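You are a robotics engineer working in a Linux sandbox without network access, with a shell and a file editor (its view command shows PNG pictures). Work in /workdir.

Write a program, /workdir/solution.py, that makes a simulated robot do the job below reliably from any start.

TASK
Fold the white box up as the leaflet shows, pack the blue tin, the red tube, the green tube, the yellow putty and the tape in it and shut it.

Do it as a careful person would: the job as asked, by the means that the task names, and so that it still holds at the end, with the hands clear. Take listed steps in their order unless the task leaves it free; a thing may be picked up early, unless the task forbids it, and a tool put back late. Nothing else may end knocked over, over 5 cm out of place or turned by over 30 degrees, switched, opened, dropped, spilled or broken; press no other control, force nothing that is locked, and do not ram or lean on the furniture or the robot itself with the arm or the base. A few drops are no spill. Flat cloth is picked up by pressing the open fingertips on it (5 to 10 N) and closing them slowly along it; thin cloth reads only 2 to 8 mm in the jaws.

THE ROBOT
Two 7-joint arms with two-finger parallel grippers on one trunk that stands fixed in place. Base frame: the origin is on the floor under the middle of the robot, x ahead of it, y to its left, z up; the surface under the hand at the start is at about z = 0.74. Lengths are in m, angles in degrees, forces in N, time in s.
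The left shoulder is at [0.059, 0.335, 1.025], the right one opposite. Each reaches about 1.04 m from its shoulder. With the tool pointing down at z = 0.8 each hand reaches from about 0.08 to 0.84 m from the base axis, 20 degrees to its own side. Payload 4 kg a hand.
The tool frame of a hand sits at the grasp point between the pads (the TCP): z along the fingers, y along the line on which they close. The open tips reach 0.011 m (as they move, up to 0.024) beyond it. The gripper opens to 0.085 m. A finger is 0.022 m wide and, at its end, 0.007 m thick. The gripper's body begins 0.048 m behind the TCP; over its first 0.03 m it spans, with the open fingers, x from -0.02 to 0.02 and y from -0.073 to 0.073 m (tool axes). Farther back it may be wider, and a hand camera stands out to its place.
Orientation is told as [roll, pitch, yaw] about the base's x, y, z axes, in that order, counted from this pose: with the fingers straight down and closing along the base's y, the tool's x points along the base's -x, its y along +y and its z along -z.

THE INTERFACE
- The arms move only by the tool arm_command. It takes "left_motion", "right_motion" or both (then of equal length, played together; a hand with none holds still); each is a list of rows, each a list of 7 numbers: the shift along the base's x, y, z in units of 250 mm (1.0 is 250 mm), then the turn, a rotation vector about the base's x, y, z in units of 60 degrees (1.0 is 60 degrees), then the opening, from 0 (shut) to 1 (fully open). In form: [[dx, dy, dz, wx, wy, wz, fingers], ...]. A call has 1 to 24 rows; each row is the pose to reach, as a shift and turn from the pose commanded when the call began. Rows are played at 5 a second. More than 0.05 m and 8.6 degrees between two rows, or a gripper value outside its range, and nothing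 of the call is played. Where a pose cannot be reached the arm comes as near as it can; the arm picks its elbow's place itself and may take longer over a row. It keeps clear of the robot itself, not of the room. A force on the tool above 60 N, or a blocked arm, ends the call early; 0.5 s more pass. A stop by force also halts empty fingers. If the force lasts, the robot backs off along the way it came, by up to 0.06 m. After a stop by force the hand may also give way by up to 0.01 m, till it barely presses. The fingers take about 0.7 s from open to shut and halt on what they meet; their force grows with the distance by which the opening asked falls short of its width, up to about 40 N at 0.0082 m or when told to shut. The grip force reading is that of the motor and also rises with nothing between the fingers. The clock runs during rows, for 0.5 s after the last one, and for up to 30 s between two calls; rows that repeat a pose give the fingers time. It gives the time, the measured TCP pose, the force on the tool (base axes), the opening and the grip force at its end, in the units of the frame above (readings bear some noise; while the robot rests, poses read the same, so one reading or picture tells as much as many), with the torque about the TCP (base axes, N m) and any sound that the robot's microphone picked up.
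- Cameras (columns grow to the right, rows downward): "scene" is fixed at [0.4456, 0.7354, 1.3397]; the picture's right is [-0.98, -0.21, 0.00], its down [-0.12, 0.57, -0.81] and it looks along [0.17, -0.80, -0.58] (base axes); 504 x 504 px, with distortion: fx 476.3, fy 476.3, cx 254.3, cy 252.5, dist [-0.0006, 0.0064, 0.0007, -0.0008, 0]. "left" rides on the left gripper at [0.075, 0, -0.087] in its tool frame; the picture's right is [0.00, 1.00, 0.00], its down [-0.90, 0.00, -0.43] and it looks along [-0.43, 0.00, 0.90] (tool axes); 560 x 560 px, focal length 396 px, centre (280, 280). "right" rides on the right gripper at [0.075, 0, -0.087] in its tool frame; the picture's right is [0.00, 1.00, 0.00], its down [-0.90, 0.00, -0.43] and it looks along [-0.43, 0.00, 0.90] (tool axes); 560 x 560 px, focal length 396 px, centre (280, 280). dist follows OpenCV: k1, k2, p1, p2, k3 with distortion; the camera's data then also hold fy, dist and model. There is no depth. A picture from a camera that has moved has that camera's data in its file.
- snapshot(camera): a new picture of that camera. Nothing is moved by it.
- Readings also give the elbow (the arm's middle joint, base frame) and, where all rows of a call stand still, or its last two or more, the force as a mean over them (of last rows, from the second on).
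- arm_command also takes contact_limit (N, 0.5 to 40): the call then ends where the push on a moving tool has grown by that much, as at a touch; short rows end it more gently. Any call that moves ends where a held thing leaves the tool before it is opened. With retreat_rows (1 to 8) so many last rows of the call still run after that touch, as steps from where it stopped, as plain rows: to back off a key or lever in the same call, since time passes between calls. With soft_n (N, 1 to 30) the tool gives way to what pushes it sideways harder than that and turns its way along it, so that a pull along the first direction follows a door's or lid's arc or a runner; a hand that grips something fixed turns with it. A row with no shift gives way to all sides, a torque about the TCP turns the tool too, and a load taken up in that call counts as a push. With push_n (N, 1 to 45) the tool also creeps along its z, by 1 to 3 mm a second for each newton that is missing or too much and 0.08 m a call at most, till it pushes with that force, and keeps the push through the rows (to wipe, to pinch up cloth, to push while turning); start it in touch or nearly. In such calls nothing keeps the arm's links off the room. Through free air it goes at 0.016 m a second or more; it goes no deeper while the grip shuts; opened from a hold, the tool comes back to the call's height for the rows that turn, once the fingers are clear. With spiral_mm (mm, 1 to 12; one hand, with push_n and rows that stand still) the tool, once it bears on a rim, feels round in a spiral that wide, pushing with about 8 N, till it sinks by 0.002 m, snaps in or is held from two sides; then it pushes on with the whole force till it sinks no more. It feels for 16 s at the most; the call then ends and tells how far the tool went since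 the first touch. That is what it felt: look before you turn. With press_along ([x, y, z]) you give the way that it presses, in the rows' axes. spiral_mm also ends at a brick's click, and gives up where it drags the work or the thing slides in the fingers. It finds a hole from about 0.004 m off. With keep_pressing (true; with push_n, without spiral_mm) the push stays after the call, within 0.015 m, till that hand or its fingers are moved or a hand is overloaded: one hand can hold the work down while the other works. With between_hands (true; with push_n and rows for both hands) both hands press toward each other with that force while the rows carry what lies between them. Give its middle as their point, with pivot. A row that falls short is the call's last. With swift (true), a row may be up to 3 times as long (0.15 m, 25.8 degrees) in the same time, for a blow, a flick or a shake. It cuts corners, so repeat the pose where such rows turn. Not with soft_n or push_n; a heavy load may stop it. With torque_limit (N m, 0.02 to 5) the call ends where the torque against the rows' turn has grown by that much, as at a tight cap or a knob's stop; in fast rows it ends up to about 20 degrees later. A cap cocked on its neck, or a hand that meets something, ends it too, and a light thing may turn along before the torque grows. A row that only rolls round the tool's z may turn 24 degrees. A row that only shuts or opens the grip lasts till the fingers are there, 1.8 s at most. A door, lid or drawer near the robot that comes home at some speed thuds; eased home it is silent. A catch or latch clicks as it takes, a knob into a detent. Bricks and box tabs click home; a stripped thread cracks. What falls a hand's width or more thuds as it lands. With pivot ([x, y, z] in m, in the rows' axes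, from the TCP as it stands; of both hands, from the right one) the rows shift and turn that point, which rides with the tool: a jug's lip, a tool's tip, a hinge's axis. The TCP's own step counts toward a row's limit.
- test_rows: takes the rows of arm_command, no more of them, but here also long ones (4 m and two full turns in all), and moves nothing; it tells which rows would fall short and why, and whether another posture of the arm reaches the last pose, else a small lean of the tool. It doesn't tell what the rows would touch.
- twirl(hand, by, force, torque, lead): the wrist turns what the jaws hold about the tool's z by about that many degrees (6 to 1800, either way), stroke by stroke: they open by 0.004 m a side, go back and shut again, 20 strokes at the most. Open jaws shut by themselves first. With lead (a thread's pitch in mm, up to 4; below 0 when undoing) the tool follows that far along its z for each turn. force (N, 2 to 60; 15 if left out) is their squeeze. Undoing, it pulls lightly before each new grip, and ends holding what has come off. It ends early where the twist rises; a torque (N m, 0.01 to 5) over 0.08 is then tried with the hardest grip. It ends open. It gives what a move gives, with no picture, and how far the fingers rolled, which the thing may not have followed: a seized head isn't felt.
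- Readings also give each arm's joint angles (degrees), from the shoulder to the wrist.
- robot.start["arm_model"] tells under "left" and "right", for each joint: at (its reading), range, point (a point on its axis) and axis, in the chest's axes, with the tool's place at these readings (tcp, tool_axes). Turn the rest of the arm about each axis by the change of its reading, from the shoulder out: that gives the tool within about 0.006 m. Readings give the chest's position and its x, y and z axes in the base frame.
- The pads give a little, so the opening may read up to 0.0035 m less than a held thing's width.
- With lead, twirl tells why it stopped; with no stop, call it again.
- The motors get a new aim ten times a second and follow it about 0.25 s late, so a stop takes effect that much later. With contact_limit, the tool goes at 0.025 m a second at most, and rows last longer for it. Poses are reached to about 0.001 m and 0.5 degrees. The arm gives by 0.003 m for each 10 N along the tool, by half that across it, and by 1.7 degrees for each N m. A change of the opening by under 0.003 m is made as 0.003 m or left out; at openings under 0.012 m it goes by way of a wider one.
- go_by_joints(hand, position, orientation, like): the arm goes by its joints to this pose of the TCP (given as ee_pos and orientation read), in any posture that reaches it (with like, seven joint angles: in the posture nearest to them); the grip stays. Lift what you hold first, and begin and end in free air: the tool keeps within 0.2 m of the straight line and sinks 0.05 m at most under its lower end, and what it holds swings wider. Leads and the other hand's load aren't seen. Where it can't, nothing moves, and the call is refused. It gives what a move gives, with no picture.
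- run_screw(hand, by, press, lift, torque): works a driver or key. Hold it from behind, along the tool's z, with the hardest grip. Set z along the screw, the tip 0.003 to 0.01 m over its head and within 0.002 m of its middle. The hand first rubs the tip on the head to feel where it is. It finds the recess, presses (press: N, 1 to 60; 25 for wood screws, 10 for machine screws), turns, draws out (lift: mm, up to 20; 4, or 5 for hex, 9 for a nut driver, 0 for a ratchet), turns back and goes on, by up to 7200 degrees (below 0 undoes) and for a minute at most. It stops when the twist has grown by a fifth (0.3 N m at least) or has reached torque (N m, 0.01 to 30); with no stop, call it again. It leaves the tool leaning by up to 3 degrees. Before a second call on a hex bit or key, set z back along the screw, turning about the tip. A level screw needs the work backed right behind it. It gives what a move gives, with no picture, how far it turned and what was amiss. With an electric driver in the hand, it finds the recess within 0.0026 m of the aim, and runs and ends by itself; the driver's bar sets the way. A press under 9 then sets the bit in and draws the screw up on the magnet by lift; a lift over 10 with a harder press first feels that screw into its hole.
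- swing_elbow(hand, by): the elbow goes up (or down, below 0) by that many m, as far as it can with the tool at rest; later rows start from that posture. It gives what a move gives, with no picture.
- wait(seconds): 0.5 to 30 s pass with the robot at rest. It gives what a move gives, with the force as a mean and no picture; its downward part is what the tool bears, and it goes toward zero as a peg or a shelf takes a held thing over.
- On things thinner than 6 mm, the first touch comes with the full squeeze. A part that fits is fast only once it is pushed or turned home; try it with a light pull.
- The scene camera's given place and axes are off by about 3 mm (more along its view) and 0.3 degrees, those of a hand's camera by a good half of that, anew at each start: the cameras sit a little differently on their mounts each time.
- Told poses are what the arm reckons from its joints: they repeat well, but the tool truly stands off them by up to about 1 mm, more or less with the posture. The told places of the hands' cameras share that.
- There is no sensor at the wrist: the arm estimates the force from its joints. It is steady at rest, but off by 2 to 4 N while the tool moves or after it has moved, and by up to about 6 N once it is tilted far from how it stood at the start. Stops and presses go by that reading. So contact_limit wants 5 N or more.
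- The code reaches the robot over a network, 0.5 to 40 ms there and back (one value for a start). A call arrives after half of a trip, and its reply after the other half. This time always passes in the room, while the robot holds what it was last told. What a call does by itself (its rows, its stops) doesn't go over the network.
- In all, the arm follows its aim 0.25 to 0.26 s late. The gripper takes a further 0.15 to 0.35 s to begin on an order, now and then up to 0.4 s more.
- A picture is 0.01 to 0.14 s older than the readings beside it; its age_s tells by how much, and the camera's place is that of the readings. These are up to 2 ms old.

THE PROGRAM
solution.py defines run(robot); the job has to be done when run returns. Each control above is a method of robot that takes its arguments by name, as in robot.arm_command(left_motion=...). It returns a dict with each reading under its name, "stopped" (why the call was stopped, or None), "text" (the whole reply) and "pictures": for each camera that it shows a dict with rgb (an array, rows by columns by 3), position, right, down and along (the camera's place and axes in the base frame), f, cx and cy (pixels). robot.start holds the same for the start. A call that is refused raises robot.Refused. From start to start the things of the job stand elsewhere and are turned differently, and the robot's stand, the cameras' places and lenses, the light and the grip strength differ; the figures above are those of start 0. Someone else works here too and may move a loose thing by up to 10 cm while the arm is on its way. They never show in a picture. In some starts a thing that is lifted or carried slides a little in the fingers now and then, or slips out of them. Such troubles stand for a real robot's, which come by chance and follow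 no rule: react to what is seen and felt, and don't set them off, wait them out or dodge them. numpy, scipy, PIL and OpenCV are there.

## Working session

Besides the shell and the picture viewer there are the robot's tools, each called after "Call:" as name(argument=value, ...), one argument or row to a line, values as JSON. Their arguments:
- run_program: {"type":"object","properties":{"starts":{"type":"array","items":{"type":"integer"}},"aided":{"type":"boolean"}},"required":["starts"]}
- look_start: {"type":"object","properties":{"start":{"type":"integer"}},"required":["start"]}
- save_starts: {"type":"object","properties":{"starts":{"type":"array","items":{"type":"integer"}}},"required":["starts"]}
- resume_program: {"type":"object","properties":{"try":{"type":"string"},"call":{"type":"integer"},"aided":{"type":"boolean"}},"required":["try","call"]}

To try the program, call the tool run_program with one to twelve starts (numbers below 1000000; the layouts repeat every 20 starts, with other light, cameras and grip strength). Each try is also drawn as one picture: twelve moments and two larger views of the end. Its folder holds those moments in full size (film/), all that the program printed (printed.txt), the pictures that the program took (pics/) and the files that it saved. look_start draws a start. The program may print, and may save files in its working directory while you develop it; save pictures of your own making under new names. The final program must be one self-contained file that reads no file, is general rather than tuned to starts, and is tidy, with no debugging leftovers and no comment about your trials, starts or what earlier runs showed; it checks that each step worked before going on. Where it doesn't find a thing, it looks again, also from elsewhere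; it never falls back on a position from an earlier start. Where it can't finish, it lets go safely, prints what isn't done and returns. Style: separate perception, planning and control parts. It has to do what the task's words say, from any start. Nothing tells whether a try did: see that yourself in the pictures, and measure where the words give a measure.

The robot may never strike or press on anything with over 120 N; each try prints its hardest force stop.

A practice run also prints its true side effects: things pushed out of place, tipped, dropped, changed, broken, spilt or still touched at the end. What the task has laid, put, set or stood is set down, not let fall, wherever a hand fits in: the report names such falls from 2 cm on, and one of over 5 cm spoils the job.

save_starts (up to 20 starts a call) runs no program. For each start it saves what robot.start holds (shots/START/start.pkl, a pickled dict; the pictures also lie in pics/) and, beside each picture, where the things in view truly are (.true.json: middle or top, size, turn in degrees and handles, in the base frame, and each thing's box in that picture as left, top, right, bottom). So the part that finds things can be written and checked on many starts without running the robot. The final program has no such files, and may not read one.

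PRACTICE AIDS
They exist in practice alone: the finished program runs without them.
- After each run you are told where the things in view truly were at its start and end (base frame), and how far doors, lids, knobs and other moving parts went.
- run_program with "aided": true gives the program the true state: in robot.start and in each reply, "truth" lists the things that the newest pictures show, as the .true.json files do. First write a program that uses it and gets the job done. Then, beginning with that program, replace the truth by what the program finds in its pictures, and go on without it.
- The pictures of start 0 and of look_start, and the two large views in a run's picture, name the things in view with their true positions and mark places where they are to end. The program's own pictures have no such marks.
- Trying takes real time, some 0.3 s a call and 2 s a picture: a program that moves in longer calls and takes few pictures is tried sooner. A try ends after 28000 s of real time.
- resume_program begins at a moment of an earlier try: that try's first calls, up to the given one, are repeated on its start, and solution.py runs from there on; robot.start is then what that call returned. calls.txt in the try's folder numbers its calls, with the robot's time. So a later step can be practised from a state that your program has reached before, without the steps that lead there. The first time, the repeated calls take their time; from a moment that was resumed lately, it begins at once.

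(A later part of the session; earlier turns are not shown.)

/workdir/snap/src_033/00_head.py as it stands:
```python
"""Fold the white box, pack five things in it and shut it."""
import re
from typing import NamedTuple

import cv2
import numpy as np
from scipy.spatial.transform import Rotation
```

```bash
cd /workdir && wc -l src/*.py dev/*.py && cat src/00_head.py src/10_geometry.py
```

```text
    14 src/00_head.py
   232 src/10_geometry.py
   322 src/20_perception.py
   337 src/30_planning.py
   155 src/40_control.py
   506 src/50_job.py
    66 dev/dry.py
     6 dev/drystub.py
     1 dev/e0.py
    16 dev/e1.py
     4 dev/e2.py
     8 dev/e3.py
     6 dev/e4.py
   204 dev/harness.py
    44 dev/kin.py
    90 dev/lib.py
     8 dev/mk.py
    11 dev/mont.py
    34 dev/pt.py
    55 dev/stages.py
  2119 total
"""Fold the white box, pack five things in it and shut it."""
import copy
import re
from functools import partial
from itertools import islice
from typing import Callable, NamedTuple

import cv2
import numpy as np
from scipy.optimize import least_squares
from scipy.spatial.distance import cdist
from scipy.spatial.transform import Rotation


# ======================================================================================
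# Geometry.  Lengths are in mm and angles in degrees; z is the height over the table.
# ======================================================================================

TABLE_Z = 740.0
CARD = 1.5
HANDS = ('left', 'right')
UP = np.array([0.0, 0.0, 1.0])
FULL_OPENING = 85.0
TIP_REACH = 24.0
WRIST_BACK = 333.5
SIDE = {'left': 1, 'right': -1}
AWAY = {'left': 180.0, 'right': -180.0}
OTHER = {'left': 'right', 'right': 'left'}


def unit(vector):
    vector = np.asarray(vector, float)
    return vector / np.linalg.norm(vector)


def turn(axis, angle):
    return cv2.Rodrigues(unit(axis) * np.radians(angle))[0]


def heading(angle):
    return np.array([np.cos(np.radians(angle)), np.sin(np.radians(angle))])


def wrapped(angle, period=360.0):
    return (angle + period / 2) % period - period / 2


class Pose(NamedTuple):
    """A hand: the place of its shut fingertips, its yaw, the way its body leans, its opening."""
    x: float
    y: float
    z: float
    yaw: float = 0.0
    lean_x: float = 0.0
    lean_y: float = 0.0
    opening: float = 0.0

    @property
    def tip(self):
        return np.array(self[:3])

    @property
    def axes(self):
        lean = Rotation.from_rotvec([-self.lean_y, self.lean_x, 0.0], degrees=True).as_matrix()
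        return lean @ turn(UP, self.yaw) @ np.diag([-1.0, 1.0, -1.0])

    def at(self, tip):
        return Pose(*tip, *self[3:])

    def shifted(self, shift):
        return self.at(self.tip + shift)

    def raised(self, z):
        return self._replace(z=z)

    def opened(self, opening):
        return self._replace(opening=opening)


def tip_setback(opening):
    """How far the fingertips draw back as the jaws open."""
    return 56.9 - np.sqrt(57.15 ** 2 - (opening / 2 - 5.7) ** 2)


def finger_points(pose):
    """Points on the edges of both fingers, measured from the pose's tip."""
    section = [(0.0, s) for s in range(0, 40, 2)] + [(4.5, 0.0)] + [(11.5, s) for s in range(6, 40, 2)]
    local = [(x, side * (pose.opening / 2 + y), -s - tip_setback(pose.opening))
             for y, s in section for x in (-11.0, 11.0) for side in (-1, 1)]
    return np.array(local) @ pose.axes.T


def hand_points(pose):
    """Points on the outside of the hand above its fingers, in the room."""
    wide = pose.opening / 2
    section = [(14, 33 + 0.9 * wide, 52), (20, 49 + 0.55 * wide, 75), (20, 63 + 0.2 * wide, 100), (35, 35, 80)]
    local = [(x * a, y * b, -s) for x, y, s in section for a in (-1, 1) for b in (-1, 1)]
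    local += [(x, y, -98) for x in (-65, 60, 97) for y in (-25, 0, 25)]
    return np.array(local) @ pose.axes.T + pose.tip


class Panel(NamedTuple):
    """A stiff piece of the blank, in the flat blank's own frame (u across, v toward the lid)."""
    parent: str
    hinge: tuple
    outward: tuple
    outline: list


def _strip(v0, v1, half0, half1=None):
    half1 = half1 or half0
    return [(-half0, v0), (half0, v0), (half1, v1), (-half1, v1)]


def _panels():
    panels = {
        'base': Panel('', (0, 0), (0, 0), _strip(-75.7, 75.8, 81.2)),
        'front wall': Panel('base', (0, -75.7), (0, -1), _strip(-75.7, -124.1, 82.0)),
        'wall top': Panel('front wall', (0, -124.1), (0, -1), _strip(-124.1, -130.0, 80.0)),
        'inner wall': Panel('wall top', (0, -130.0), (0, -1), _strip(-130.0, -178.0, 78.5, 76.0)),
        'back wall': Panel('base', (0, 75.8), (0, 1), _strip(75.8, 124.3, 82.0)),
        'lid': Panel('back wall', (0, 124.3), (0, 1), _strip(124.3, 266.6, 77.1)),
        'flap': Panel('lid', (0, 266.6), (0, 1), _strip(266.6, 307.0, 71.0, 61.0)),
    }
    for name, s in (('near', 1), ('far', -1)):
        def sided(points):
            return [(s * u, v) for u, v in points]
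        panels[name + ' side'] = Panel('base', (s * 81.2, 0), (s, 0), sided(
            [(81.2, -72.7), (130, -72.7), (130, 72.7), (81.2, 72.7)]))
        panels[name + ' front ear'] = Panel(name + ' side', (s * 106, -72.7), (0, -1), sided(
            [(83.5, -72.7), (128, -72.7), (128, -113.7), (118, -132.7), (83.5, -132.7)]))
        panels[name + ' back ear'] = Panel(name + ' side', (s * 106, 72.7), (0, 1), sided(
            [(83.5, 72.7), (128, 72.7), (128, 108), (118, 127), (83.5, 127)]))
        panels[name + ' wing'] = Panel('lid', (s * 77.1, 195), (s, 0), sided(
            [(77.1, 130), (89, 134), (102, 146), (112, 161), (118, 174), (118, 244), (77.1, 259.5)]))
    return panels


PANELS = _panels()


class Box:
    """Where the box lies and how far each of its creases is folded."""

    def __init__(self, x, y, yaw, folds=None):
        self.x, self.y, self.yaw = x, y, yaw
        self.folds = {name: 0.0 for name in PANELS if name != 'base'} | (folds or {})
        self._frames = {'base': (turn(UP, yaw), np.array([x, y, CARD / 2]))}

    def folded(self, folds):
        return Box(self.x, self.y, self.yaw, self.folds | folds)

    def frame(self, name='base'):
        """Rotation and shift that take a panel's flat (u, v, 0) to its place in the room."""
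        if name not in self._frames:
            panel = PANELS[name]
            rotation, shift = self.frame(panel.parent)
            hinge = np.array([*panel.hinge, 0.0])
            fold = turn([panel.outward[1], -panel.outward[0], 0.0], self.folds[name])
            self._frames[name] = rotation @ fold, shift + rotation @ (hinge - fold @ hinge)
        return self._frames[name]

    def point(self, u, v, name='base'):
        rotation, shift = self.frame(name)
        return rotation @ [u, v, 0.0] + shift

    def outline(self, name):
        rotation, shift = self.frame(name)
        return np.array(PANELS[name].outline) @ rotation[:, :2].T + shift

    def footprint(self, names=PANELS):
        return [self.outline(name)[:, :2] for name in names]

    def way(self, u, v):
        return turn(UP, self.yaw) @ [u, v, 0.0]

    def local(self, point):
        return turn(UP, -self.yaw) @ (np.asarray(point) - [self.x, self.y, 0.0])

    def pose(self, u, v, z, yaw=0.0, lean=(0.0, 0.0), opening=0.0):
        """A hand's pose in the box's frame; at yaw 0 the jaws close along v."""
        x, y, _ = self.point(u, v)
        return Pose(x, y, z, yaw + wrapped(self.yaw - 180), *self.way(*lean)[:2], opening)


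def _block(length, width, height):
    return np.array([(x * (length / 2 - a), y * (width / 2 - b), height / 2 + z * (height / 2 - c))
                     for x in (-1, 1) for y in (-1, 1) for z in (-1, 1) for a, b, c in 2.0 - 2.0 * np.eye(3)])


def _ring(diameter, height):
    return np.array([(*heading(angle) * diameter / 2, z) for angle in range(0, 360, 15) for z in (0, height)])


def _tube_colours():
    """The cap and the upper half of the band of a tube that lies with its cap toward +x."""
    sections = [(43.5, 5.5, 11, 5.5, 360), (17, 10.5, 9.8, 8, 181), (-1, 11, 8.4, 8, 181)]
    return np.array([(x, wide * cos, z + high * sin)
                     for x, wide, z, high, arc in sections for cos, sin in map(heading, range(0, arc, 30))])


class Kind(NamedTuple):
    """A thing to pack: its size, its coloured part, and that colour's offset from the table's."""
    length: float
    width: float
    height: float
    shape: np.ndarray
    yellow: tuple
    red: tuple


THINGS = {
    'blue tin': Kind(74, 50, 18, _block(74, 50, 18), (-3.0, -0.33), (-1.0, -0.05)),
    'red tube': Kind(88, 28, 22, _tube_colours(), (0.1, 3.0), (0.55, 3.0)),
    'green tube': Kind(88, 28, 22, _tube_colours(), (-0.1, 1.0), (-2.0, -0.24)),
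    'yellow putty': Kind(44, 32, 17, _block(44, 32, 17), (0.42, 3.0), (-0.05, 0.17)),
    'tape': Kind(46, 46, 18, _ring(46, 18), (-0.45, 0.03), (0.19, 0.75)),
}


class Thing(NamedTuple):
    """Where a thing lies; z is the height of what it rests on."""
    name: str
    x: float
    y: float
    yaw: float
    z: float = 0.0

    @property
    def kind(self):
        return THINGS[self.name]

    def placed(self, points):
        return points @ turn(UP, self.yaw).T + [self.x, self.y, self.z]

    def underside(self, margin=0.0):
        """Points all over the thing's underside."""
        spots = np.mgrid[-1:1:7j, -1:1:5j, 0:0:1j].reshape(3, -1).T
        if self.name == 'tape':
            spots /= np.maximum(np.linalg.norm(spots, axis=1, keepdims=True), 1)
        return self.placed(spots * (np.array([self.kind.length, self.kind.width, 0]) / 2 + margin))

    def footprint(self):
        return cv2.convexHull(self.underside()[:, :2].astype(np.float32))[:, 0]
```

```bash
cd /workdir && cat src/20_perception.py
```

```text
# ======================================================================================
# Perception
# ======================================================================================

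MAP_ORIGIN = np.array([100.0, -760.0])
MAP_SIZE = np.array([880.0, 1520.0])
CARD_YELLOW = -0.18
EVIDENCE = 150.0
MOUNT_SPREAD = np.array([2.0, 2.0, 2.0, 0.2, 0.2, 0.2])


def colour_channels(rgb):
    """Yellowness, redness and lightness, as logarithms so that shade cancels out of the first two."""
    red, green, blue = np.moveaxis(np.log(rgb + 6), -1, 0)
    return np.dstack([(red + green) / 2 - blue, red - green, (red + green + blue) / 3])


def table_colour(picture):
    """The table's colour to this camera: that of the yellower of the large bright areas."""
    colours = colour_channels(cv2.blur(picture['rgb'].astype(np.float32), (5, 5))).reshape(-1, 3)
    colours = colours[colours[:, 2] > np.percentile(colours[:, 2], 90) - 0.7]
    return np.median(colours[np.abs(colours[:, 0] - np.percentile(colours[:, 0], 80)) < 0.06], axis=0)


def card_likeness(yellow, light, darkest):
    """From 1 for white card to -1 for the table or the floor."""
    return np.where(light > darkest, np.clip(2 * yellow / CARD_YELLOW - 1, -1, 1), -1)


class View:
    """A picture from a hand with open jaws, and its camera's place in the working frame."""

    def __init__(self, picture, flip, table, camera):
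        self.camera = camera
        self.position = np.array(picture['position']) * flip * 1000 - UP * TABLE_Z
        self.axes = np.array([picture[name] for name in ('right', 'down', 'along')]) * flip
        self.lens = np.array([[picture['f'], 0, picture['cx'] - 0.5], [0, picture['f'], picture['cy'] - 0.5], [0, 0, 1]])
        rgb = cv2.GaussianBlur(picture['rgb'].astype(np.float32), (0, 0), 0.9)
        self.colour = (colour_channels(rgb) - table).astype(np.float32)
        warm = rgb[..., :2].mean(axis=2) + 6
        self.white = ((rgb[..., 2] + 6 - warm * np.exp(-table[0])) / np.exp(table[2])).astype(np.float32)
        row, column = np.indices(rgb.shape[:2])
        x, y = (column - picture['cx']) / picture['f'], (row - picture['cy']) / picture['f']
        fingers = (y > 0.11) & (np.abs(x) > 0.31 + 0.5 * np.maximum(y - 0.32, 0)) | (y > 0.6)
        self.clear = (~fingers).astype(np.float32)
        self.card = card_likeness(self.colour[..., 0], self.colour[..., 2], -1.1) * self.clear

    def remounted(self, error):
        """The view with the camera shifted (mm) and turned (degrees) in its own axes."""
        view = copy.copy(self)
        view.position = self.position + error[:3] @ self.axes
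        view.axes = cv2.Rodrigues(np.radians(error[3:]))[0] @ self.axes
        return view

    def mirrored(self):
        view = copy.copy(self)
        view.position, view.axes = self.position * [1, -1, 1], self.axes * [1, -1, 1]
        return view

    def pixels(self, points):
        rays = (points - self.position) @ (self.lens @ self.axes).T
        return rays[..., :2] / rays[..., 2:]

    def shadow(self, points):
        """The places on the table that the points hide."""
        return self.position[:2] + (points - self.position)[:, :2] * (
            self.position[2] / (self.position[2] - points[:, 2:]))

    def from_above(self, cell):
        """Maps of the table's plane (columns along x, rows along y): colour, and what was in sight."""
        plane = np.array([[cell, 0, 0], [0, cell, 0], [*MAP_ORIGIN, 0] - self.position]).T
        size = tuple(int(n) for n in MAP_SIZE / cell)
        colour, clear = (cv2.warpPerspective(image, self.lens @ self.axes @ plane, size,
                                             flags=cv2.WARP_INVERSE_MAP | cv2.INTER_LINEAR)
                         for image in (self.colour, self.clear))
        return *np.moveaxis(colour, -1, 0), clear > 0.99


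def sample(image, pixels):
    pixels = pixels.astype(np.float32)
    flat = pixels.reshape(len(pixels), -1, 2)
    return cv2.remap(image, flat[..., 0], flat[..., 1], cv2.INTER_LINEAR).reshape(pixels.shape[:-1])


def drawn(polygons, shape):
    """A mask of the polygons."""
    mask = np.zeros(shape, np.uint8)
    for polygon in polygons:
        cv2.fillPoly(mask, [np.round(np.asarray(polygon) * 16).astype(np.int32)], 1, shift=4)
    return mask


def distances(mask):
    return cv2.distanceTransform((mask == 0).astype(np.uint8), cv2.DIST_L2, 5)


def grown(mask, radius):
    return distances(mask) <= radius


def mapped(polygons):
    """A map of polygons on the table."""
    return drawn([polygon - MAP_ORIGIN for polygon in polygons], MAP_SIZE[::-1].astype(int))


# ---- the table

def bare_table(view, cell):
    yellow, red, light, seen = view.from_above(cell)
    return seen & (np.abs(yellow) < 0.09) & (np.abs(red) < 0.06) & (light > -0.65)


def table_edge(views):
    """The x at which the dark floor gives way to the table, or None."""
    votes = 0
    for view in views:
        _, _, light, seen = view.from_above(1)
        floor, table = seen & (light < -0.65), bare_table(view, 1)
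        votes = votes + (floor[:, :-8] & table[:, 8:]).sum(axis=0)
    if votes.max() < 80:
        return None
    peak = np.argmax(votes)
    around = np.arange(max(peak - 10, 0), peak + 11)
    return MAP_ORIGIN[0] + 4 + np.average(around, weights=votes[around])


def taken_ground(views, box, things):
    """A map of all that is not known to be table, leaving out the box and the things."""
    free = np.any([bare_table(view, 1) for view in views], axis=0)
    free |= grown(mapped(box.footprint()), 8) | grown(mapped([thing.footprint() for thing in things]), 16)
    return cv2.morphologyEx((~free).astype(np.uint8), cv2.MORPH_OPEN, np.ones((7, 7)))


# ---- the box

def rough_box(views, box, yaws):
    """The place and yaw at which the box's outline best covers what is white."""
    cell, half = 4, 85
    whites = []
    for view in views:
        yellow, _, light, seen = view.from_above(cell)
        whites.append(card_likeness(yellow, light, -0.65) * seen.astype(np.float32))
    best = (-np.inf, box)
    for yaw in yaws:
        turned, score = Box(box.x, box.y, yaw, box.folds), 0
        for view, white in zip(views, whites):
            inside = drawn([(view.shadow(turned.outline(name)) - [box.x, box.y]) / cell + half for name in PANELS],
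                           (2 * half + 1, 2 * half + 1))
            pattern = 2 * inside.astype(np.float32) - grown(inside, 6)
            score = score + cv2.filter2D(white, -1, pattern, borderType=cv2.BORDER_CONSTANT)
        _, top, _, where = cv2.minMaxLoc(score)
        if top > best[0]:
            best = (top, Box(*MAP_ORIGIN + cell * np.array(where), yaw, box.folds))
    return best[1]


def _rim_points():
    """For each panel, points along its outline (u, v, 0), the outline's direction and the way out."""
    rims = {}
    for name, panel in PANELS.items():
        corners = np.array([(*corner, 0.0) for corner in panel.outline])
        rows = []
        for a, b in zip(corners, np.roll(corners, -1, axis=0)):
            along = unit(b - a)
            out = np.cross(along, UP) * np.sign(np.cross(along, UP) @ (a - corners.mean(axis=0)))
            count = int(np.linalg.norm(b - a) / 6)
            rows += [(a + (b - a) * k / count, along, out) for k in range(1, count)]
        rims[name] = np.array(rows)
    return rims


RIMS = _rim_points()


def rim(box, view):
    """The rim points of the panels, on the face that is turned to the camera, with their directions."""
    parts = []
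    for name in PANELS:
        rotation, shift = box.frame(name)
        part = RIMS[name] @ rotation.T
        part[:, 0] += shift + rotation[:, 2] * np.sign((view.position - shift) @ rotation[:, 2]) * CARD / 2
        parts.append(part)
    return np.moveaxis(np.concatenate(parts), 1, 0)


def rim_pixels(box, view):
    """The rim points in the picture, with the directions along the rim and out of the panel."""
    points, along, out = rim(box, view)
    pixels = view.pixels(points)
    along = view.pixels(points + along) - pixels
    along /= np.linalg.norm(along, axis=1, keepdims=True)
    across = along[:, ::-1] * [1, -1]
    return pixels, along, across * np.sign(np.sum(across * (view.pixels(points + out) - pixels), axis=1))[:, None]


def silhouette(box, view):
    return drawn([view.pixels(box.outline(name)) for name in PANELS], view.white.shape)


def outline_matches(box, view, reach):
    """Rim points on the box's silhouette, and where within reach the white really ends."""
    pixels, along, out = rim_pixels(box, view)
    covered = silhouette(box, view).astype(np.float32)
    probe = pixels[:, None] + out[:, None] * np.array([-4.0, 3.5, 7.0, -reach - 3.0, reach + 3.0])[:, None]
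    cover = sample(covered, probe)
    chosen = np.flatnonzero((cover[:, 0] > 0.5) & (cover[:, 1:3].max(axis=1) < 0.5)
                            & (sample(view.clear, probe).min(axis=1) > 0.99))
    if not len(chosen):
        return chosen, np.zeros((0, 2)), np.zeros((0, 2)), np.zeros(0, bool)
    offsets = np.arange(-reach - 2, reach + 2.25, 0.25)
    lines = pixels[chosen, None] + out[chosen, None] * offsets[:, None]
    profile = np.mean([sample(view.white, lines + along[chosen, None] * side) for side in range(-3, 4)], axis=0)
    fall = profile[:, :-16] - profile[:, 16:]
    peak = fall.max(axis=1, keepdims=True)
    near = (np.abs(offsets[8:-8] - offsets[8:-8][fall.argmax(axis=1), None]) < 3) * np.maximum(fall - 0.6 * peak, 1e-9)
    offset = (near * offsets[8:-8]).sum(axis=1) / near.sum(axis=1)
    return chosen, pixels[chosen] + out[chosen] * offset[:, None], out[chosen], peak[:, 0] > 0.04


def fit_box(views, box, cameras=()):
    """Fits the box's place, and the mounts of the named cameras, to the silhouettes.

    Gives the box, the mounts' errors and the share of the silhouette that was found in its place.
    """
    start = np.array([box.x, box.y, box.yaw, *np.zeros(6 * len(cameras))])
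    spread = np.array([1e3] * 3 + list(MOUNT_SPREAD) * len(cameras))

    def unpacked(values):
        errors = dict(zip(cameras, values[3:].reshape(-1, 6)))
        return (Box(*values[:3], box.folds), errors,
                [view.remounted(errors[view.camera]) if errors else view for view in views])

    def misses(values, matches):
        trial, _, seen = unpacked(values)
        return np.concatenate([np.sum((view.pixels(rim(trial, view)[0][chosen]) - ends) * out, axis=1)[found]
                               for view, (chosen, ends, out, found) in zip(seen, matches)])

    values = start
    for reach in (10, 5, 3):
        trial, _, seen = unpacked(values)
        matches = [outline_matches(trial, view, reach) for view in seen]
        values = least_squares(lambda v: np.r_[misses(v, matches), (v - start) / spread], values, loss='cauchy',
                               f_scale=reach / 3, x_scale='jac', max_nfev=8).x
    share = np.sum(np.abs(misses(values, matches)) < 2) / max(sum(len(match[0]) for match in matches), 100)
    return *unpacked(values)[:2], share


def card_covered(box, views):
    """How many more pixels of card than of anything else lie in the box's silhouettes."""
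    return sum(np.vdot(view.card, silhouette(box, view)) for view in views)


def refolded(views, box, ranges):
    """The box with the one fold changed that the silhouettes speak most against, or None if all agree."""
    best = (EVIDENCE, None)
    for name, angles in ranges.items():
        trials = [box.folded({name: angle}) for angle in angles]
        covered = np.array([card_covered(trial, views) for trial in trials])
        gain = covered.max() - covered[np.abs(angles - box.folds[name]) <= 4].max()
        if gain > best[0]:
            best = (gain, trials[covered.argmax()])
    return best[1]


def find_box(views, box, folds):
    """The box, folded as far on its way to the given folds as the views show, or None."""
    ranges = {name: np.linspace(angle, box.folds[name], 25) for name, angle in folds.items() if angle > box.folds[name] + 6}
    trials = []
    for k in (0, 12, 24) if ranges else (0,):
        trial = box.folded(folds | {name: angles[k] for name, angles in ranges.items()})
        trial, _, share = fit_box(views, rough_box(views, trial, box.yaw + np.arange(-24, 25, 4)))
        trials.append((card_covered(trial, views) - EVIDENCE * (k > 0), share, trial))
    _, share, box = max(trials, key=lambda trial: trial[0])
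    for _ in range(2 * len(ranges)):
        other = refolded(views, box, ranges)
        if not other:
            break
        box, _, share = fit_box(views, other)
    return box if share > 0.4 else None


# ---- the things

DIRECTIONS = np.array([heading(angle) for angle in range(0, 360, 10)]).T


def blobs(view, kind):
    """Of each whole patch of the thing's colour and of about its size, its reach in all directions."""
    yellow, red, light, seen = view.from_above(1)
    match = seen & (light > -2.0) & (yellow > kind.yellow[0]) & (yellow < kind.yellow[1])
    match &= (red > kind.red[0]) & (red < kind.red[1])
    match = cv2.morphologyEx(match.astype(np.uint8), cv2.MORPH_OPEN, np.ones((3, 3)))
    count, labels = cv2.connectedComponents(grown(match, 9).astype(np.uint8))
    hidden = grown(~seen, 3)
    rows, columns = np.nonzero(match)
    for label in range(1, count):
        own = labels[rows, columns] == label
        if own.sum() > 200 and not hidden[rows[own], columns[own]].any():
            yield ((np.c_[columns[own], rows[own]] + MAP_ORIGIN) @ DIRECTIONS).max(axis=0) + 0.5


def find_thing(views, name, z=0.0):
    """The thing, resting at height z, that best explains a patch of its colour, or None."""
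    best = (None, 1.4)
    for view in views:
        for reach in blobs(view, THINGS[name]):
            def misses(values):
                thing = Thing(name, *values, z)
                excess = (view.shadow(thing.placed(thing.kind.shape)) @ DIRECTIONS).max(axis=0) - reach
                return excess - np.clip(excess.mean(), -0.5, 1.5)

            middle = np.array([*DIRECTIONS @ reach * 2 / len(reach), 0.0])
            middle = view.position + (middle - view.position) * (1 - (z + 10) / view.position[2])
            yaws = sorted(range(0, 360, 20), key=lambda yaw: np.std(np.add(*misses([*middle[:2], yaw]).reshape(2, -1))))
            for yaw in yaws[:4]:
                fit = least_squares(misses, [*middle[:2], yaw], max_nfev=12)
                misfit = np.sqrt(np.mean(fit.fun ** 2))
                if misfit < best[1]:
                    best = (Thing(name, *fit.x, z), misfit)
    return best[0]
```

```bash
cd /workdir && cat src/30_planning.py
```

```text
# ======================================================================================
# Planning
# ======================================================================================

def fold_path(box, name, place, hand, depth, first, last, floor=1.5, end=None, scoop=False):
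    """Poses in which the fingers push a panel round its crease, from one angle to another.

    place is a point (u, v) on the crease, and end the outermost panel that goes along.  The
    fingers' leading corner runs depth inside the free edge; while that edge is low they
    rise from the floor with it.  With scoop, the pad of the outer finger does the pushing.
    """
    panel = PANELS[name]
    rotation, _ = box.frame(panel.parent)
    hinge, outward, onward = box.point(*place, panel.parent), rotation @ [*panel.outward, 0.0], rotation @ UP
    plane = np.array([outward, onward])
    edge = max((box.outline(end or name) - hinge) @ plane.T, key=np.linalg.norm)
    length = np.linalg.norm(edge)
    points = finger_points(hand)
    if scoop:
        points = points[points @ hand.axes[:, 1] * (hand.axes[:, 1] @ outward) > 0]
    tips = points[points @ hand.axes[:, 2] > -tip_setback(hand.opening) - 0.1]
    lying = onward[2] > 0.5
    corner = (tips[np.argmin(tips @ outward)] if lying else tips.mean(axis=0)) @ plane.T @ plane
    poses = []
    for angle in steps(first, last, 350 / length):
        cos, sin = heading(angle)
        along, ahead = outward * cos + onward * sin, onward * cos - outward * sin
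        on_panel = (points - corner) @ along <= depth - 2
        lead = ((points - corner) @ ahead)[on_panel].max() + CARD / 2
        tip = hinge + along * (length - depth) - ahead * lead - corner
        risen = 0.7 * max(length * sin - edge[1], 0.0) if lying and floor > 0 and angle < 60 else 0.0
        low = floor + risen - tip[2] - points[:, 2].min()
        poses.append(hand.at(tip + hand.axes[:, 2] * max(low, 0.0) / hand.axes[2, 2]))
    return poses


def outside(box, name, pose, margin=6.0):
    """The pose moved away from the panel, so that the fingers can sink past its edge."""
    panel = PANELS[name]
    rotation, _ = box.frame(panel.parent)
    away = rotation @ [*panel.outward, 0.0]
    if name.endswith('ear'):
        away = -rotation @ UP
    away = unit(away * [1, 1, 0])
    overlap = (box.outline(name) @ away).max() - ((finger_points(pose) + pose.tip) @ away).min()
    return pose.shifted(away * max(overlap + margin, 0.0))


def tip_path(box, name, grip, hand, angles):
    """Poses in which a leaning finger lifts the near side's edge (at v = grip) round a flap's crease."""
    panel = PANELS[name]
    hinge = box.point(*panel.hinge)
    axis = np.cross(UP, box.way(*panel.outward))
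    edge = box.point(130.0, grip)
    poses = []
    for angle in angles:
        tilt = turn(axis, angle)
        touch = hinge + tilt @ (edge - hinge)
        inward = hand.axes[:, 0] * -np.sign(hand.axes[:, 0] @ box.way(1, 0))
        poses.append(hand.at(touch - inward * 11.0 + hand.axes[:, 2] * 20.0))
    return poses


def pad_at(pose, side, point):
    """The pose moved so that the pad's tip of the finger on that side is at the point."""
    across = pose.axes[:, 1] * np.sign(pose.axes[:, 1] @ side)
    return pose.at(point - across * pose.opening / 2 + pose.axes[:, 2] * tip_setback(pose.opening))


def inner_wall_point(box, front, bend, depth, u=0.0):
    """A point on the inner wall's outer face, with the front wall up and the rest bent over."""
    top = np.interp(bend, (20, 45, 95, 155, 180), (2, 10, 18, 20, 50))
    box = box.folded({'front wall': front, 'wall top': top, 'inner wall': bend - top})
    return box.point(u, -178 + depth, 'inner wall') - box.frame('inner wall')[0] @ UP * CARD / 2


def roll_path(box, stations, depth):
    """The outer finger rolls the front wall's top over.  Stations: front, bend, lean, opening."""
    return [pad_at(box.pose(0, 0, 0, 180, (0, lean), opening), box.way(0, -1),
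                   inner_wall_point(box, front, bend, depth))
            for front, bend, lean, opening in between(stations)]


def behind_front(box, front):
    """The open hand astride the front wall's bent top, with its outer fingertip against the wall."""
    box = box.folded({'front wall': front})
    spot = box.point(-42, -112, 'front wall') - box.frame('front wall')[0] @ UP * CARD / 2
    return pad_at(box.pose(0, 0, 0, 180, (-8, -38), 80), box.way(0, -1), spot)


def tuck_path(box, stations, depth):
    """The outer finger backs the upright front wall while the other one presses the inner wall down.

    Stations: the inner wall's bend, and the hand's lean along u and v.
    """
    wall = box.folded({'front wall': 90}).point(-42, -112, 'front wall') - box.way(0, CARD / 2)
    poses = []
    for bend, *lean in between(stations):
        pose = box.pose(0, 0, 0, 180, lean)
        point = inner_wall_point(box, 90, bend, depth, -42)
        inward = pose.axes[:, 1] * np.sign(pose.axes[:, 1] @ box.way(0, 1))
        poses.append(pad_at(pose.opened((point - wall) @ box.way(0, 1) / (inward @ box.way(0, 1))), inward, point))
    return poses


def against(box, name, u, v, hand):
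    """The hand's pose with its fingers against the panel's outer face, their tips over (u, v)."""
    rotation, _ = box.frame(name)
    along, inward = rotation @ [*PANELS[name].outward, 0.0], rotation @ UP
    spot = box.point(u, v, name)
    points = finger_points(hand)
    on_panel = points @ along <= ((box.outline(name) - spot) @ along).max()
    return hand.at(spot - inward * ((points[on_panel] @ inward).max() + CARD / 2))


def behind_lid(box, back, lid, reach, lean):
    """The shut fingers against the lid's outer face, so far from its hinge."""
    hand = box.pose(0, 0, 0, -180, (0, lean))
    return against(box.folded({'back wall': back, 'lid': lid}), 'lid', 0, 124.3 + reach, hand)


def astride_hinge(box, lid, opening=62.0):
    """The open hand with one pad behind the back wall and the other fingertip on the lid."""
    slope = heading(90 - lid)
    drop = 13.0
    reach = np.sqrt(opening ** 2 - (drop * slope[0]) ** 2) - drop * slope[1]
    lean = np.degrees(np.arctan2(drop + reach * slope[1], reach * slope[0]))
    behind = box.folded({'back wall': 90}).point(0, 124.3 - drop + CARD / 2, 'back wall') + box.way(0, CARD / 2)
    return pad_at(box.pose(0, 0, 0, -180, (0, lean), opening), box.way(0, 1), behind)


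def on_flap(box, lid, flap, reach):
    """The shut fingers with their leading edge on the flap's outer face."""
    box = box.folded({'back wall': 90, 'lid': lid, 'flap': flap})
    hand = box.pose(0, 0, 0, 270, (0, -22))
    leading = hand.axes[:, 0] * np.sign(hand.axes[:, 0] @ box.way(0, 1)) * 11.0
    return hand.at(box.point(0, 266.6 + reach, 'flap') - box.frame('flap')[0] @ UP * CARD / 2 - leading)


def between(stations, size=8.0):
    """The rows of a table with rows put in between, so that no value jumps by more than size."""
    rows = [np.array(stations[0], float)]
    for station in stations[1:]:
        count = int(np.ceil(np.abs(station - rows[-1]).max() / size))
        rows += list(np.linspace(rows[-1], station, count + 1)[1:])
    return rows


def steps(first, last, size=8.0):
    return np.linspace(first, last, int(np.ceil(abs(last - first) / size)) + 1)


# ---- reach

def stretch(hand, pose):
    """The distance from the shoulder to the wrist."""
    return np.linalg.norm(pose.tip - pose.axes[:, 2] * WRIST_BACK - [59, 335 * SIDE[hand], 285])


def in_reach(hand, pose):
    return 270 < stretch(hand, pose) < 712 and abs(pose.yaw - 130 * SIDE[hand]) <= 135


def reaching(hand, pose):
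    """The pose, leaning toward the shoulder as far as it must to be in reach."""
    toward = unit([59 - pose.x, 335 * SIDE[hand] - pose.y]) * 2
    for _ in range(25):
        if stretch(hand, pose) > 700:
            pose = pose._replace(lean_x=pose.lean_x + toward[0], lean_y=pose.lean_y + toward[1])
    return pose


# ---- sliding the blank

CORNERS = {'left': (-89, -146), 'right': (-80.5, 278)}
DRAG_SPOTS = {'left': (-10, -100), 'right': (-10, 225)}


def on_the_way(box, goal, share):
    return Box(box.x + share * (goal.x - box.x), box.y + share * (goal.y - box.y),
               box.yaw + share * wrapped(goal.yaw - box.yaw), box.folds)


def plan_slide(box, goal):
    """The next stage on the blank's way, and for each hand the height of what it bears on and its path.

    A hand pushes in a corner of the far edge if its end of the blank is to come nearer.  Else it
    drags that end by friction, and then the blank lags behind the finger.
    """
    shifts = {hand: goal.point(*spot) - box.point(*spot) for hand, spot in DRAG_SPOTS.items()}
    inward, along = on_the_way(box, goal, 0.5).frame()[0].T[:2]
    dragging = [hand for hand, shift in shifts.items() if shift @ inward < 0.4 * abs(shift @ along) - 3]
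    stage = on_the_way(box, goal, min([1.0] + [100 / np.linalg.norm(shifts[hand]) for hand in dragging]))
    plan = {}
    for hand in HANDS:
        u, v = DRAG_SPOTS[hand] if hand in dragging else CORNERS[hand]
        shift = stage.point(u, v) - box.point(u, v)
        slip = 0.4 * shift + 6 * unit(shift) if hand in dragging else box.way(5, 0)
        first = -slip / 2 if hand in dragging else -slip
        path = [on_the_way(box, stage, share).pose(u, v, 0, AWAY[hand]).shifted(first + share * slip)
                for share in np.linspace(0, 1, 7)]
        lean = max((reaching(hand, pose)[4:6] for pose in path), key=np.linalg.norm)
        plan[hand] = CARD if hand in dragging else 0.0, [Pose(*pose[:4], *lean) for pose in path]
    return stage, plan


# ---- picking and placing

SLOTS = {'blue tin': (18, -35), 'red tube': (22, 17), 'green tube': (22, 55), 'yellow putty': (-49, 39), 'tape': (-47, -21)}


class Grip(NamedTuple):
    """How a hand holds a thing: its turn against the thing, and its lean in the thing's frame."""
    hand: str
    turn: float
    lean: tuple = (0, 0)

    def width(self, thing):
        if 'tube' in thing.name:
            return 21.0
        return thing.kind.length if self.turn % 180 == 90 else thing.kind.width

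    def pose(self, thing, gap=0.0):
        """The hand at the thing, with so much gap on either side of it."""
        width, middle = self.width(thing), 130 * SIDE[self.hand]
        x, y, _ = thing.placed(np.array([16.0 if 'tube' in thing.name else 0.0, 0, 0]))
        lean = turn(UP, thing.yaw)[:2, :2] @ self.lean
        pose = Pose(x, y, 0, middle + wrapped(thing.yaw + self.turn - middle), *lean, width)
        low = finger_points(pose.opened(width - 3))[:, 2].min()
        return pose.raised(thing.z + 4 - low).opened(min(width + 2 * gap, FULL_OPENING))


class Carry(NamedTuple):
    """A way to take a thing to its goal; gap is the room between each open jaw and the thing."""
    thing: Thing
    goal: Thing
    grip: Grip
    gap: float


def grips(thing, turns, leaning):
    """For each hand and turn, the most upright grip that reaches the thing."""
    leans = [(along, across) for along in (0, 9, -9, 18, -18, 28, -28) for across in (0, 7, -7)] if leaning else [(0, 0)]
    for hand in HANDS:
        for spin in turns:
            options = (Grip(hand, spin, tuple(turn(UP, spin)[:2, :2] @ lean)) for lean in leans)
            yield from islice((grip for grip in options if in_reach(hand, grip.pose(thing).shifted(UP * 30))), 1)


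def box_points(box):
    return np.vstack([RIMS[name][:, 0] @ box.frame(name)[0].T + box.frame(name)[1] for name in PANELS])


def room_for(pose, room, box):
    """Whether the fingers keep off whatever lies around, and the hand off the box."""
    fingers = finger_points(pose) + pose.tip
    return (sample(room, fingers[fingers[:, 2] < 26, :2] - MAP_ORIGIN).min() > 2
            and cdist(hand_points(pose), box_points(box)).min() > 10)


def plan_carry(thing, goals, turns, leaning, room, box, suits=lambda hand, pose: True):
    """A way to the first of the goals that can be reached with the hand in a pose that suits, or None."""
    ways_round = [thing._replace(yaw=yaw) for yaw in (0, 30, -30, 60, -60, 90)] if thing.name == 'tape' else [thing]
    options = []
    for start in ways_round:
        for grip in grips(start, turns, leaning):
            options += [(start, grip, gap) for gap in (12, 8, 5) if room_for(grip.pose(start, gap), room, box)][:1]
    options.sort(key=lambda option: (np.hypot(*option[1].lean) // 4, option[2] < 8, -SIDE[option[1].hand] * thing.y,
                                     abs(option[1].pose(option[0]).yaw - 160 * SIDE[option[1].hand])))
    for goal in goals if options else ():
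        for start, grip, gap in options:
            if in_reach(grip.hand, grip.pose(goal).shifted(UP * 60)) and suits(grip.hand, grip.pose(goal)):
                return Carry(start, goal, grip, gap)
    return None


def plan_packing(thing, room, box):
    """A way to the thing's place in the box, or None.  The tubes' caps point away from the robot."""
    x, y, _ = box.point(*SLOTS[thing.name])
    goals = [Thing(thing.name, x, y, box.yaw - spin, CARD) for spin in ((180,) if 'tube' in thing.name else (180, 0))]
    turns = (90, 270) if thing.name == 'blue tin' else (0, 180)
    return plan_carry(thing, goals, turns, False, room, box,
                      lambda hand, pose: 75 < pose.yaw * SIDE[hand] < 195)


def carry_path(carry, box):
    """Poses that take the thing low over the table, round behind the raised lid, and over the box's walls."""
    start, end = carry.grip.pose(carry.thing), carry.grip.pose(carry.goal)
    corners = [start.tip, end.tip]
    first, last = box.local(start.tip), box.local(end.tip)
    if box.folds['back wall'] > 10 and first[1] > 130 > last[1]:
        u = -163 if 'tube' in carry.thing.name else -150
        corners[1:1] = [box.point(u, first[1]), box.point(u, last[1])]
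    places = np.array(between([corner[:2] for corner in corners], 20))
    load = (carry.thing.underside() - start.tip) @ start.axes
    walls = box_points(box)
    poses = [Pose(*place, start.z, *rest, start.opening)
             for place, rest in zip(places, np.linspace(start[3:6], end[3:6], len(places)))]
    rises = []
    for pose in poses:
        points = np.vstack([load @ pose.axes.T + pose.tip, finger_points(pose)[::8] + pose.tip, hand_points(pose)])
        over = cdist(points[:, :2], walls[:, :2]) < 22
        rises.append(np.max((walls[:, 2] + 9 - points[:, 2:])[over], initial=30.0))
    return [pose.shifted(UP * max(rises[max(k - 1, 0):k + 2])) for k, pose in enumerate(poses)]


def work_zone(box, flat, tray):
    """A map of the table that the box and the fingers will pass over."""
    way = [cv2.convexHull(np.vstack(on_the_way(box, flat, share).footprint()).astype(np.float32))[:, 0]
           for share in np.linspace(0, 1, 12)]
    scoops = [np.array([stand.point(u, v)[:2] for u, v in _strip(0, end, 25)]) for stand, end in ((flat, -235), (tray, 365))]
    folding = flat.footprint() + tray.footprint(['base', 'lid', 'far wing', 'flap']) + scoops
    return (grown(mapped(way), 8) | grown(mapped(folding), 32)).astype(np.uint8)


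def parking_places(thing, room, zone, edge):
    """Free places for the thing within easy reach, the nearest first."""
    radius = np.hypot(thing.kind.length, thing.kind.width) / 2
    spots = np.array([(x, y) for x in np.arange(edge + 70, 780, 12) for y in np.arange(-560, 561, 12)])
    free = (sample(room, spots - MAP_ORIGIN) > radius + 16) & (np.hypot(spots[:, 0] - 59, abs(spots[:, 1]) - 335) < 670)
    spots = sorted(spots[free], key=lambda spot: np.hypot(spot[0] - thing.x, spot[1] - thing.y))
    period = {'red tube': 360, 'green tube': 360, 'tape': None}.get(thing.name, 180)
    yaw = thing.yaw - np.clip(wrapped(thing.yaw, period), -120, 120) if period else 0.0
    places = (Thing(thing.name, x, y, yaw) for x, y in spots)
    return (place for place in places if not lies_in(place, zone, 10))


def lies_in(thing, zone, margin=0.0):
    return sample(zone, thing.underside(margin)[:, :2] - MAP_ORIGIN).any()


def lies_in_box(thing, box):
    """Whether the thing lies inside the walls, out of the way of the lid's wings and flap."""
    u, v, _ = np.array([box.local(point) for point in thing.underside()]).T
    return np.abs(u).max() < 76 and -66 < v.min() and v.max() < 78
```

```bash
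cd /workdir && cat src/40_control.py
```

```text
# ======================================================================================
# Control
# ======================================================================================

FAST, STEADY, SLOW = 40.0, 12.0, 5.0
ARM_STIFFNESS = 2.7


class Trouble(Exception):
    """A step did not work."""


class Arms:
    """Moves the hands.  With mirror set, left and right are swapped for all callers."""

    def __init__(self, robot):
        self.robot = robot
        self.reply = robot.start
        self.flip = np.ones(3)
        self.heard = ''
        self.carrying = None
        self.aim = {hand: self.measured(hand) for hand in HANDS}

    def mirror(self):
        self.flip = self.flip * [1, -1, 1]
        self.aim = {hand: Pose(p.x, -p.y, p.z, -p.yaw, p.lean_x, -p.lean_y, p.opening)
                    for hand, p in zip(HANDS, (self.aim['right'], self.aim['left']))}

    def real(self, hand):
        return hand if self.flip[1] > 0 else HANDS[1 - HANDS.index(hand)]

    def _call(self, control, **arguments):
        try:
            self.reply = getattr(self.robot, control)(**arguments)
        except self.robot.Refused as refusal:
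            raise Trouble(f'the robot refused a move ({refusal})') from refusal
        self.heard += self.reply['text']

    def _reading(self, hand, name):
        return np.array(self.reply[f'{self.real(hand)}_{name}'])

    def force(self, hand):
        return self._reading(hand, 'contact_force') * self.flip

    def width(self, hand):
        return float(self._reading(hand, 'width')) * 1000

    def measured(self, hand):
        spin = Rotation.from_euler('xyz', self._reading(hand, 'orientation'), degrees=True).as_matrix()
        spin = spin * np.outer(self.flip, self.flip)
        back = spin[:, 2]
        lean = back[:2] / max(np.hypot(*back[:2]), 1e-9) * np.degrees(np.arccos(min(back[2], 1.0)))
        level = Rotation.from_rotvec([lean[1], -lean[0], 0.0], degrees=True).as_matrix() @ spin
        middle = 125 if hand == 'left' else -125
        yaw = middle + wrapped(np.degrees(np.arctan2(level[1, 0], level[0, 0])) - middle)
        tip = self._reading(hand, 'ee_pos') * self.flip * 1000 - UP * TABLE_Z - back * TIP_REACH
        return Pose(*tip, yaw, *lean, min(self.width(hand), FULL_OPENING))

    def _row(self, hand, pose):
        start = self.aim[hand]
        shift = pose.tip - start.tip - (pose.axes - start.axes)[:, 2] * TIP_REACH
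        spin = Rotation.from_matrix(pose.axes @ start.axes.T).as_rotvec(degrees=True)
        return [float(value) for value in (*shift * self.flip / 250, *spin * self.flip * self.flip[1] / 60,
                                           np.clip(pose.opening / FULL_OPENING, 0, 1))]

    def _rows(self, paths, speed):
        """Cuts the hands' paths into rows that are played together."""
        rows, now = [], dict(self.aim)
        for k in range(max(map(len, paths.values()))):
            goal = {hand: path[min(k, len(path) - 1)] for hand, path in paths.items()}
            steps = {hand: np.subtract(goal[hand], now[hand]) for hand in goal}
            count = max(max(np.linalg.norm(s[:3]) / speed, np.linalg.norm(s[3:6]) / min(8.0, speed / 2), 1)
                        for s in steps.values())
            count = int(np.ceil(count - 1e-6))
            rows += [{hand: Pose(*(now[hand] + steps[hand] * i / count)) for hand in goal}
                     for i in range(1, count + 1)]
            now.update(goal)
        return rows

    def move(self, speed=FAST, **paths):
        """Takes the named hands through their poses, at so many mm a row."""
        paths = {hand: [path] if isinstance(path, Pose) else path for hand, path in paths.items()}
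        rows = self._rows(paths, speed)
        while rows:
            count = int(np.ceil(len(rows) / np.ceil(len(rows) / 24)))
            resting = dict(self.aim)
            halted = self._play(rows[:count])
            if halted is None:
                rows = rows[count:]
            else:
                rest = [resting | row for row in rows[halted:]]
                rows = self._rows({hand: [row[hand] for row in rest] for hand in HANDS}, speed)

    def feel(self, hand, pose, limit):
        """Moves a hand gently to the pose, or as far as it can before it pushes with that force."""
        self._play(self._rows({hand: [pose]}, SLOW), contact_limit=limit)
        return np.linalg.norm(self.aim[hand].tip - pose.tip)

    def _play(self, rows, **options):
        """One call.  Gives the row to go on from if card merely slid off the fingers."""
        motions = {self.real(hand) + '_motion': [self._row(hand, row[hand]) for row in rows]
                   for hand in rows[0]}
        self._call('arm_command', **motions, **options)
        self.aim.update(rows[-1])
        why = self.reply['stopped']
        if why or 'out of reach' in self.reply['text']:
            for hand in HANDS if why else rows[0]:
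                self.aim[hand] = self.measured(hand).opened(self.aim[hand].opening)
            row = re.search(r'row (\d+).*held thing left', why or '')
            if row and not self.carrying:
                return min(int(row.group(1)), len(rows)) - 1
            if row or not (why and options):
                raise Trouble(why or 'a pose is out of reach')
        return None

    def jaws(self, hand, opening):
        self.move(**{hand: [self.aim[hand].opened(opening)] * 3})

    def raise_elbow(self, hand):
        self._call('swing_elbow', hand=self.real(hand), by=0.15)

    def wait(self, seconds):
        self._call('wait', seconds=seconds)

    def press(self, hand, pose, force, surface=CARD):
        """Sets the fingertips on the surface under the pose and pushes with about that force."""
        touch = pose.raised(surface - finger_points(pose)[:, 2].min())
        self.move(STEADY, **{hand: touch.shifted(UP * 4)})
        free = self.force(hand)[2]
        self.move(3.0, **{hand: touch.shifted(-UP * force / ARM_STIFFNESS)})
        missing = force - (self.force(hand)[2] - free)
        if abs(missing) > 0.25 * force:
            self.move(3.0, **{hand: self.aim[hand].shifted(-UP * np.clip(missing / ARM_STIFFNESS, -5, 5))})


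class Eyes:
    """Takes pictures with the hand cameras, whose colours and mounts it gets to know."""

    def __init__(self, arms):
        self.arms = arms
        self.table = {}
        self.mounts = {camera: np.zeros(6) for camera in HANDS}

    def view(self, hand):
        camera = self.arms.real(hand)
        picture = self.arms.robot.snapshot(camera=camera)['pictures'][camera]
        if camera not in self.table:
            self.table[camera] = table_colour(picture)
        return View(picture, self.arms.flip, self.table[camera], camera).remounted(self.mounts[camera])

    def views(self):
        self.arms.wait(0.5)
        return [self.view(hand) for hand in HANDS]
```

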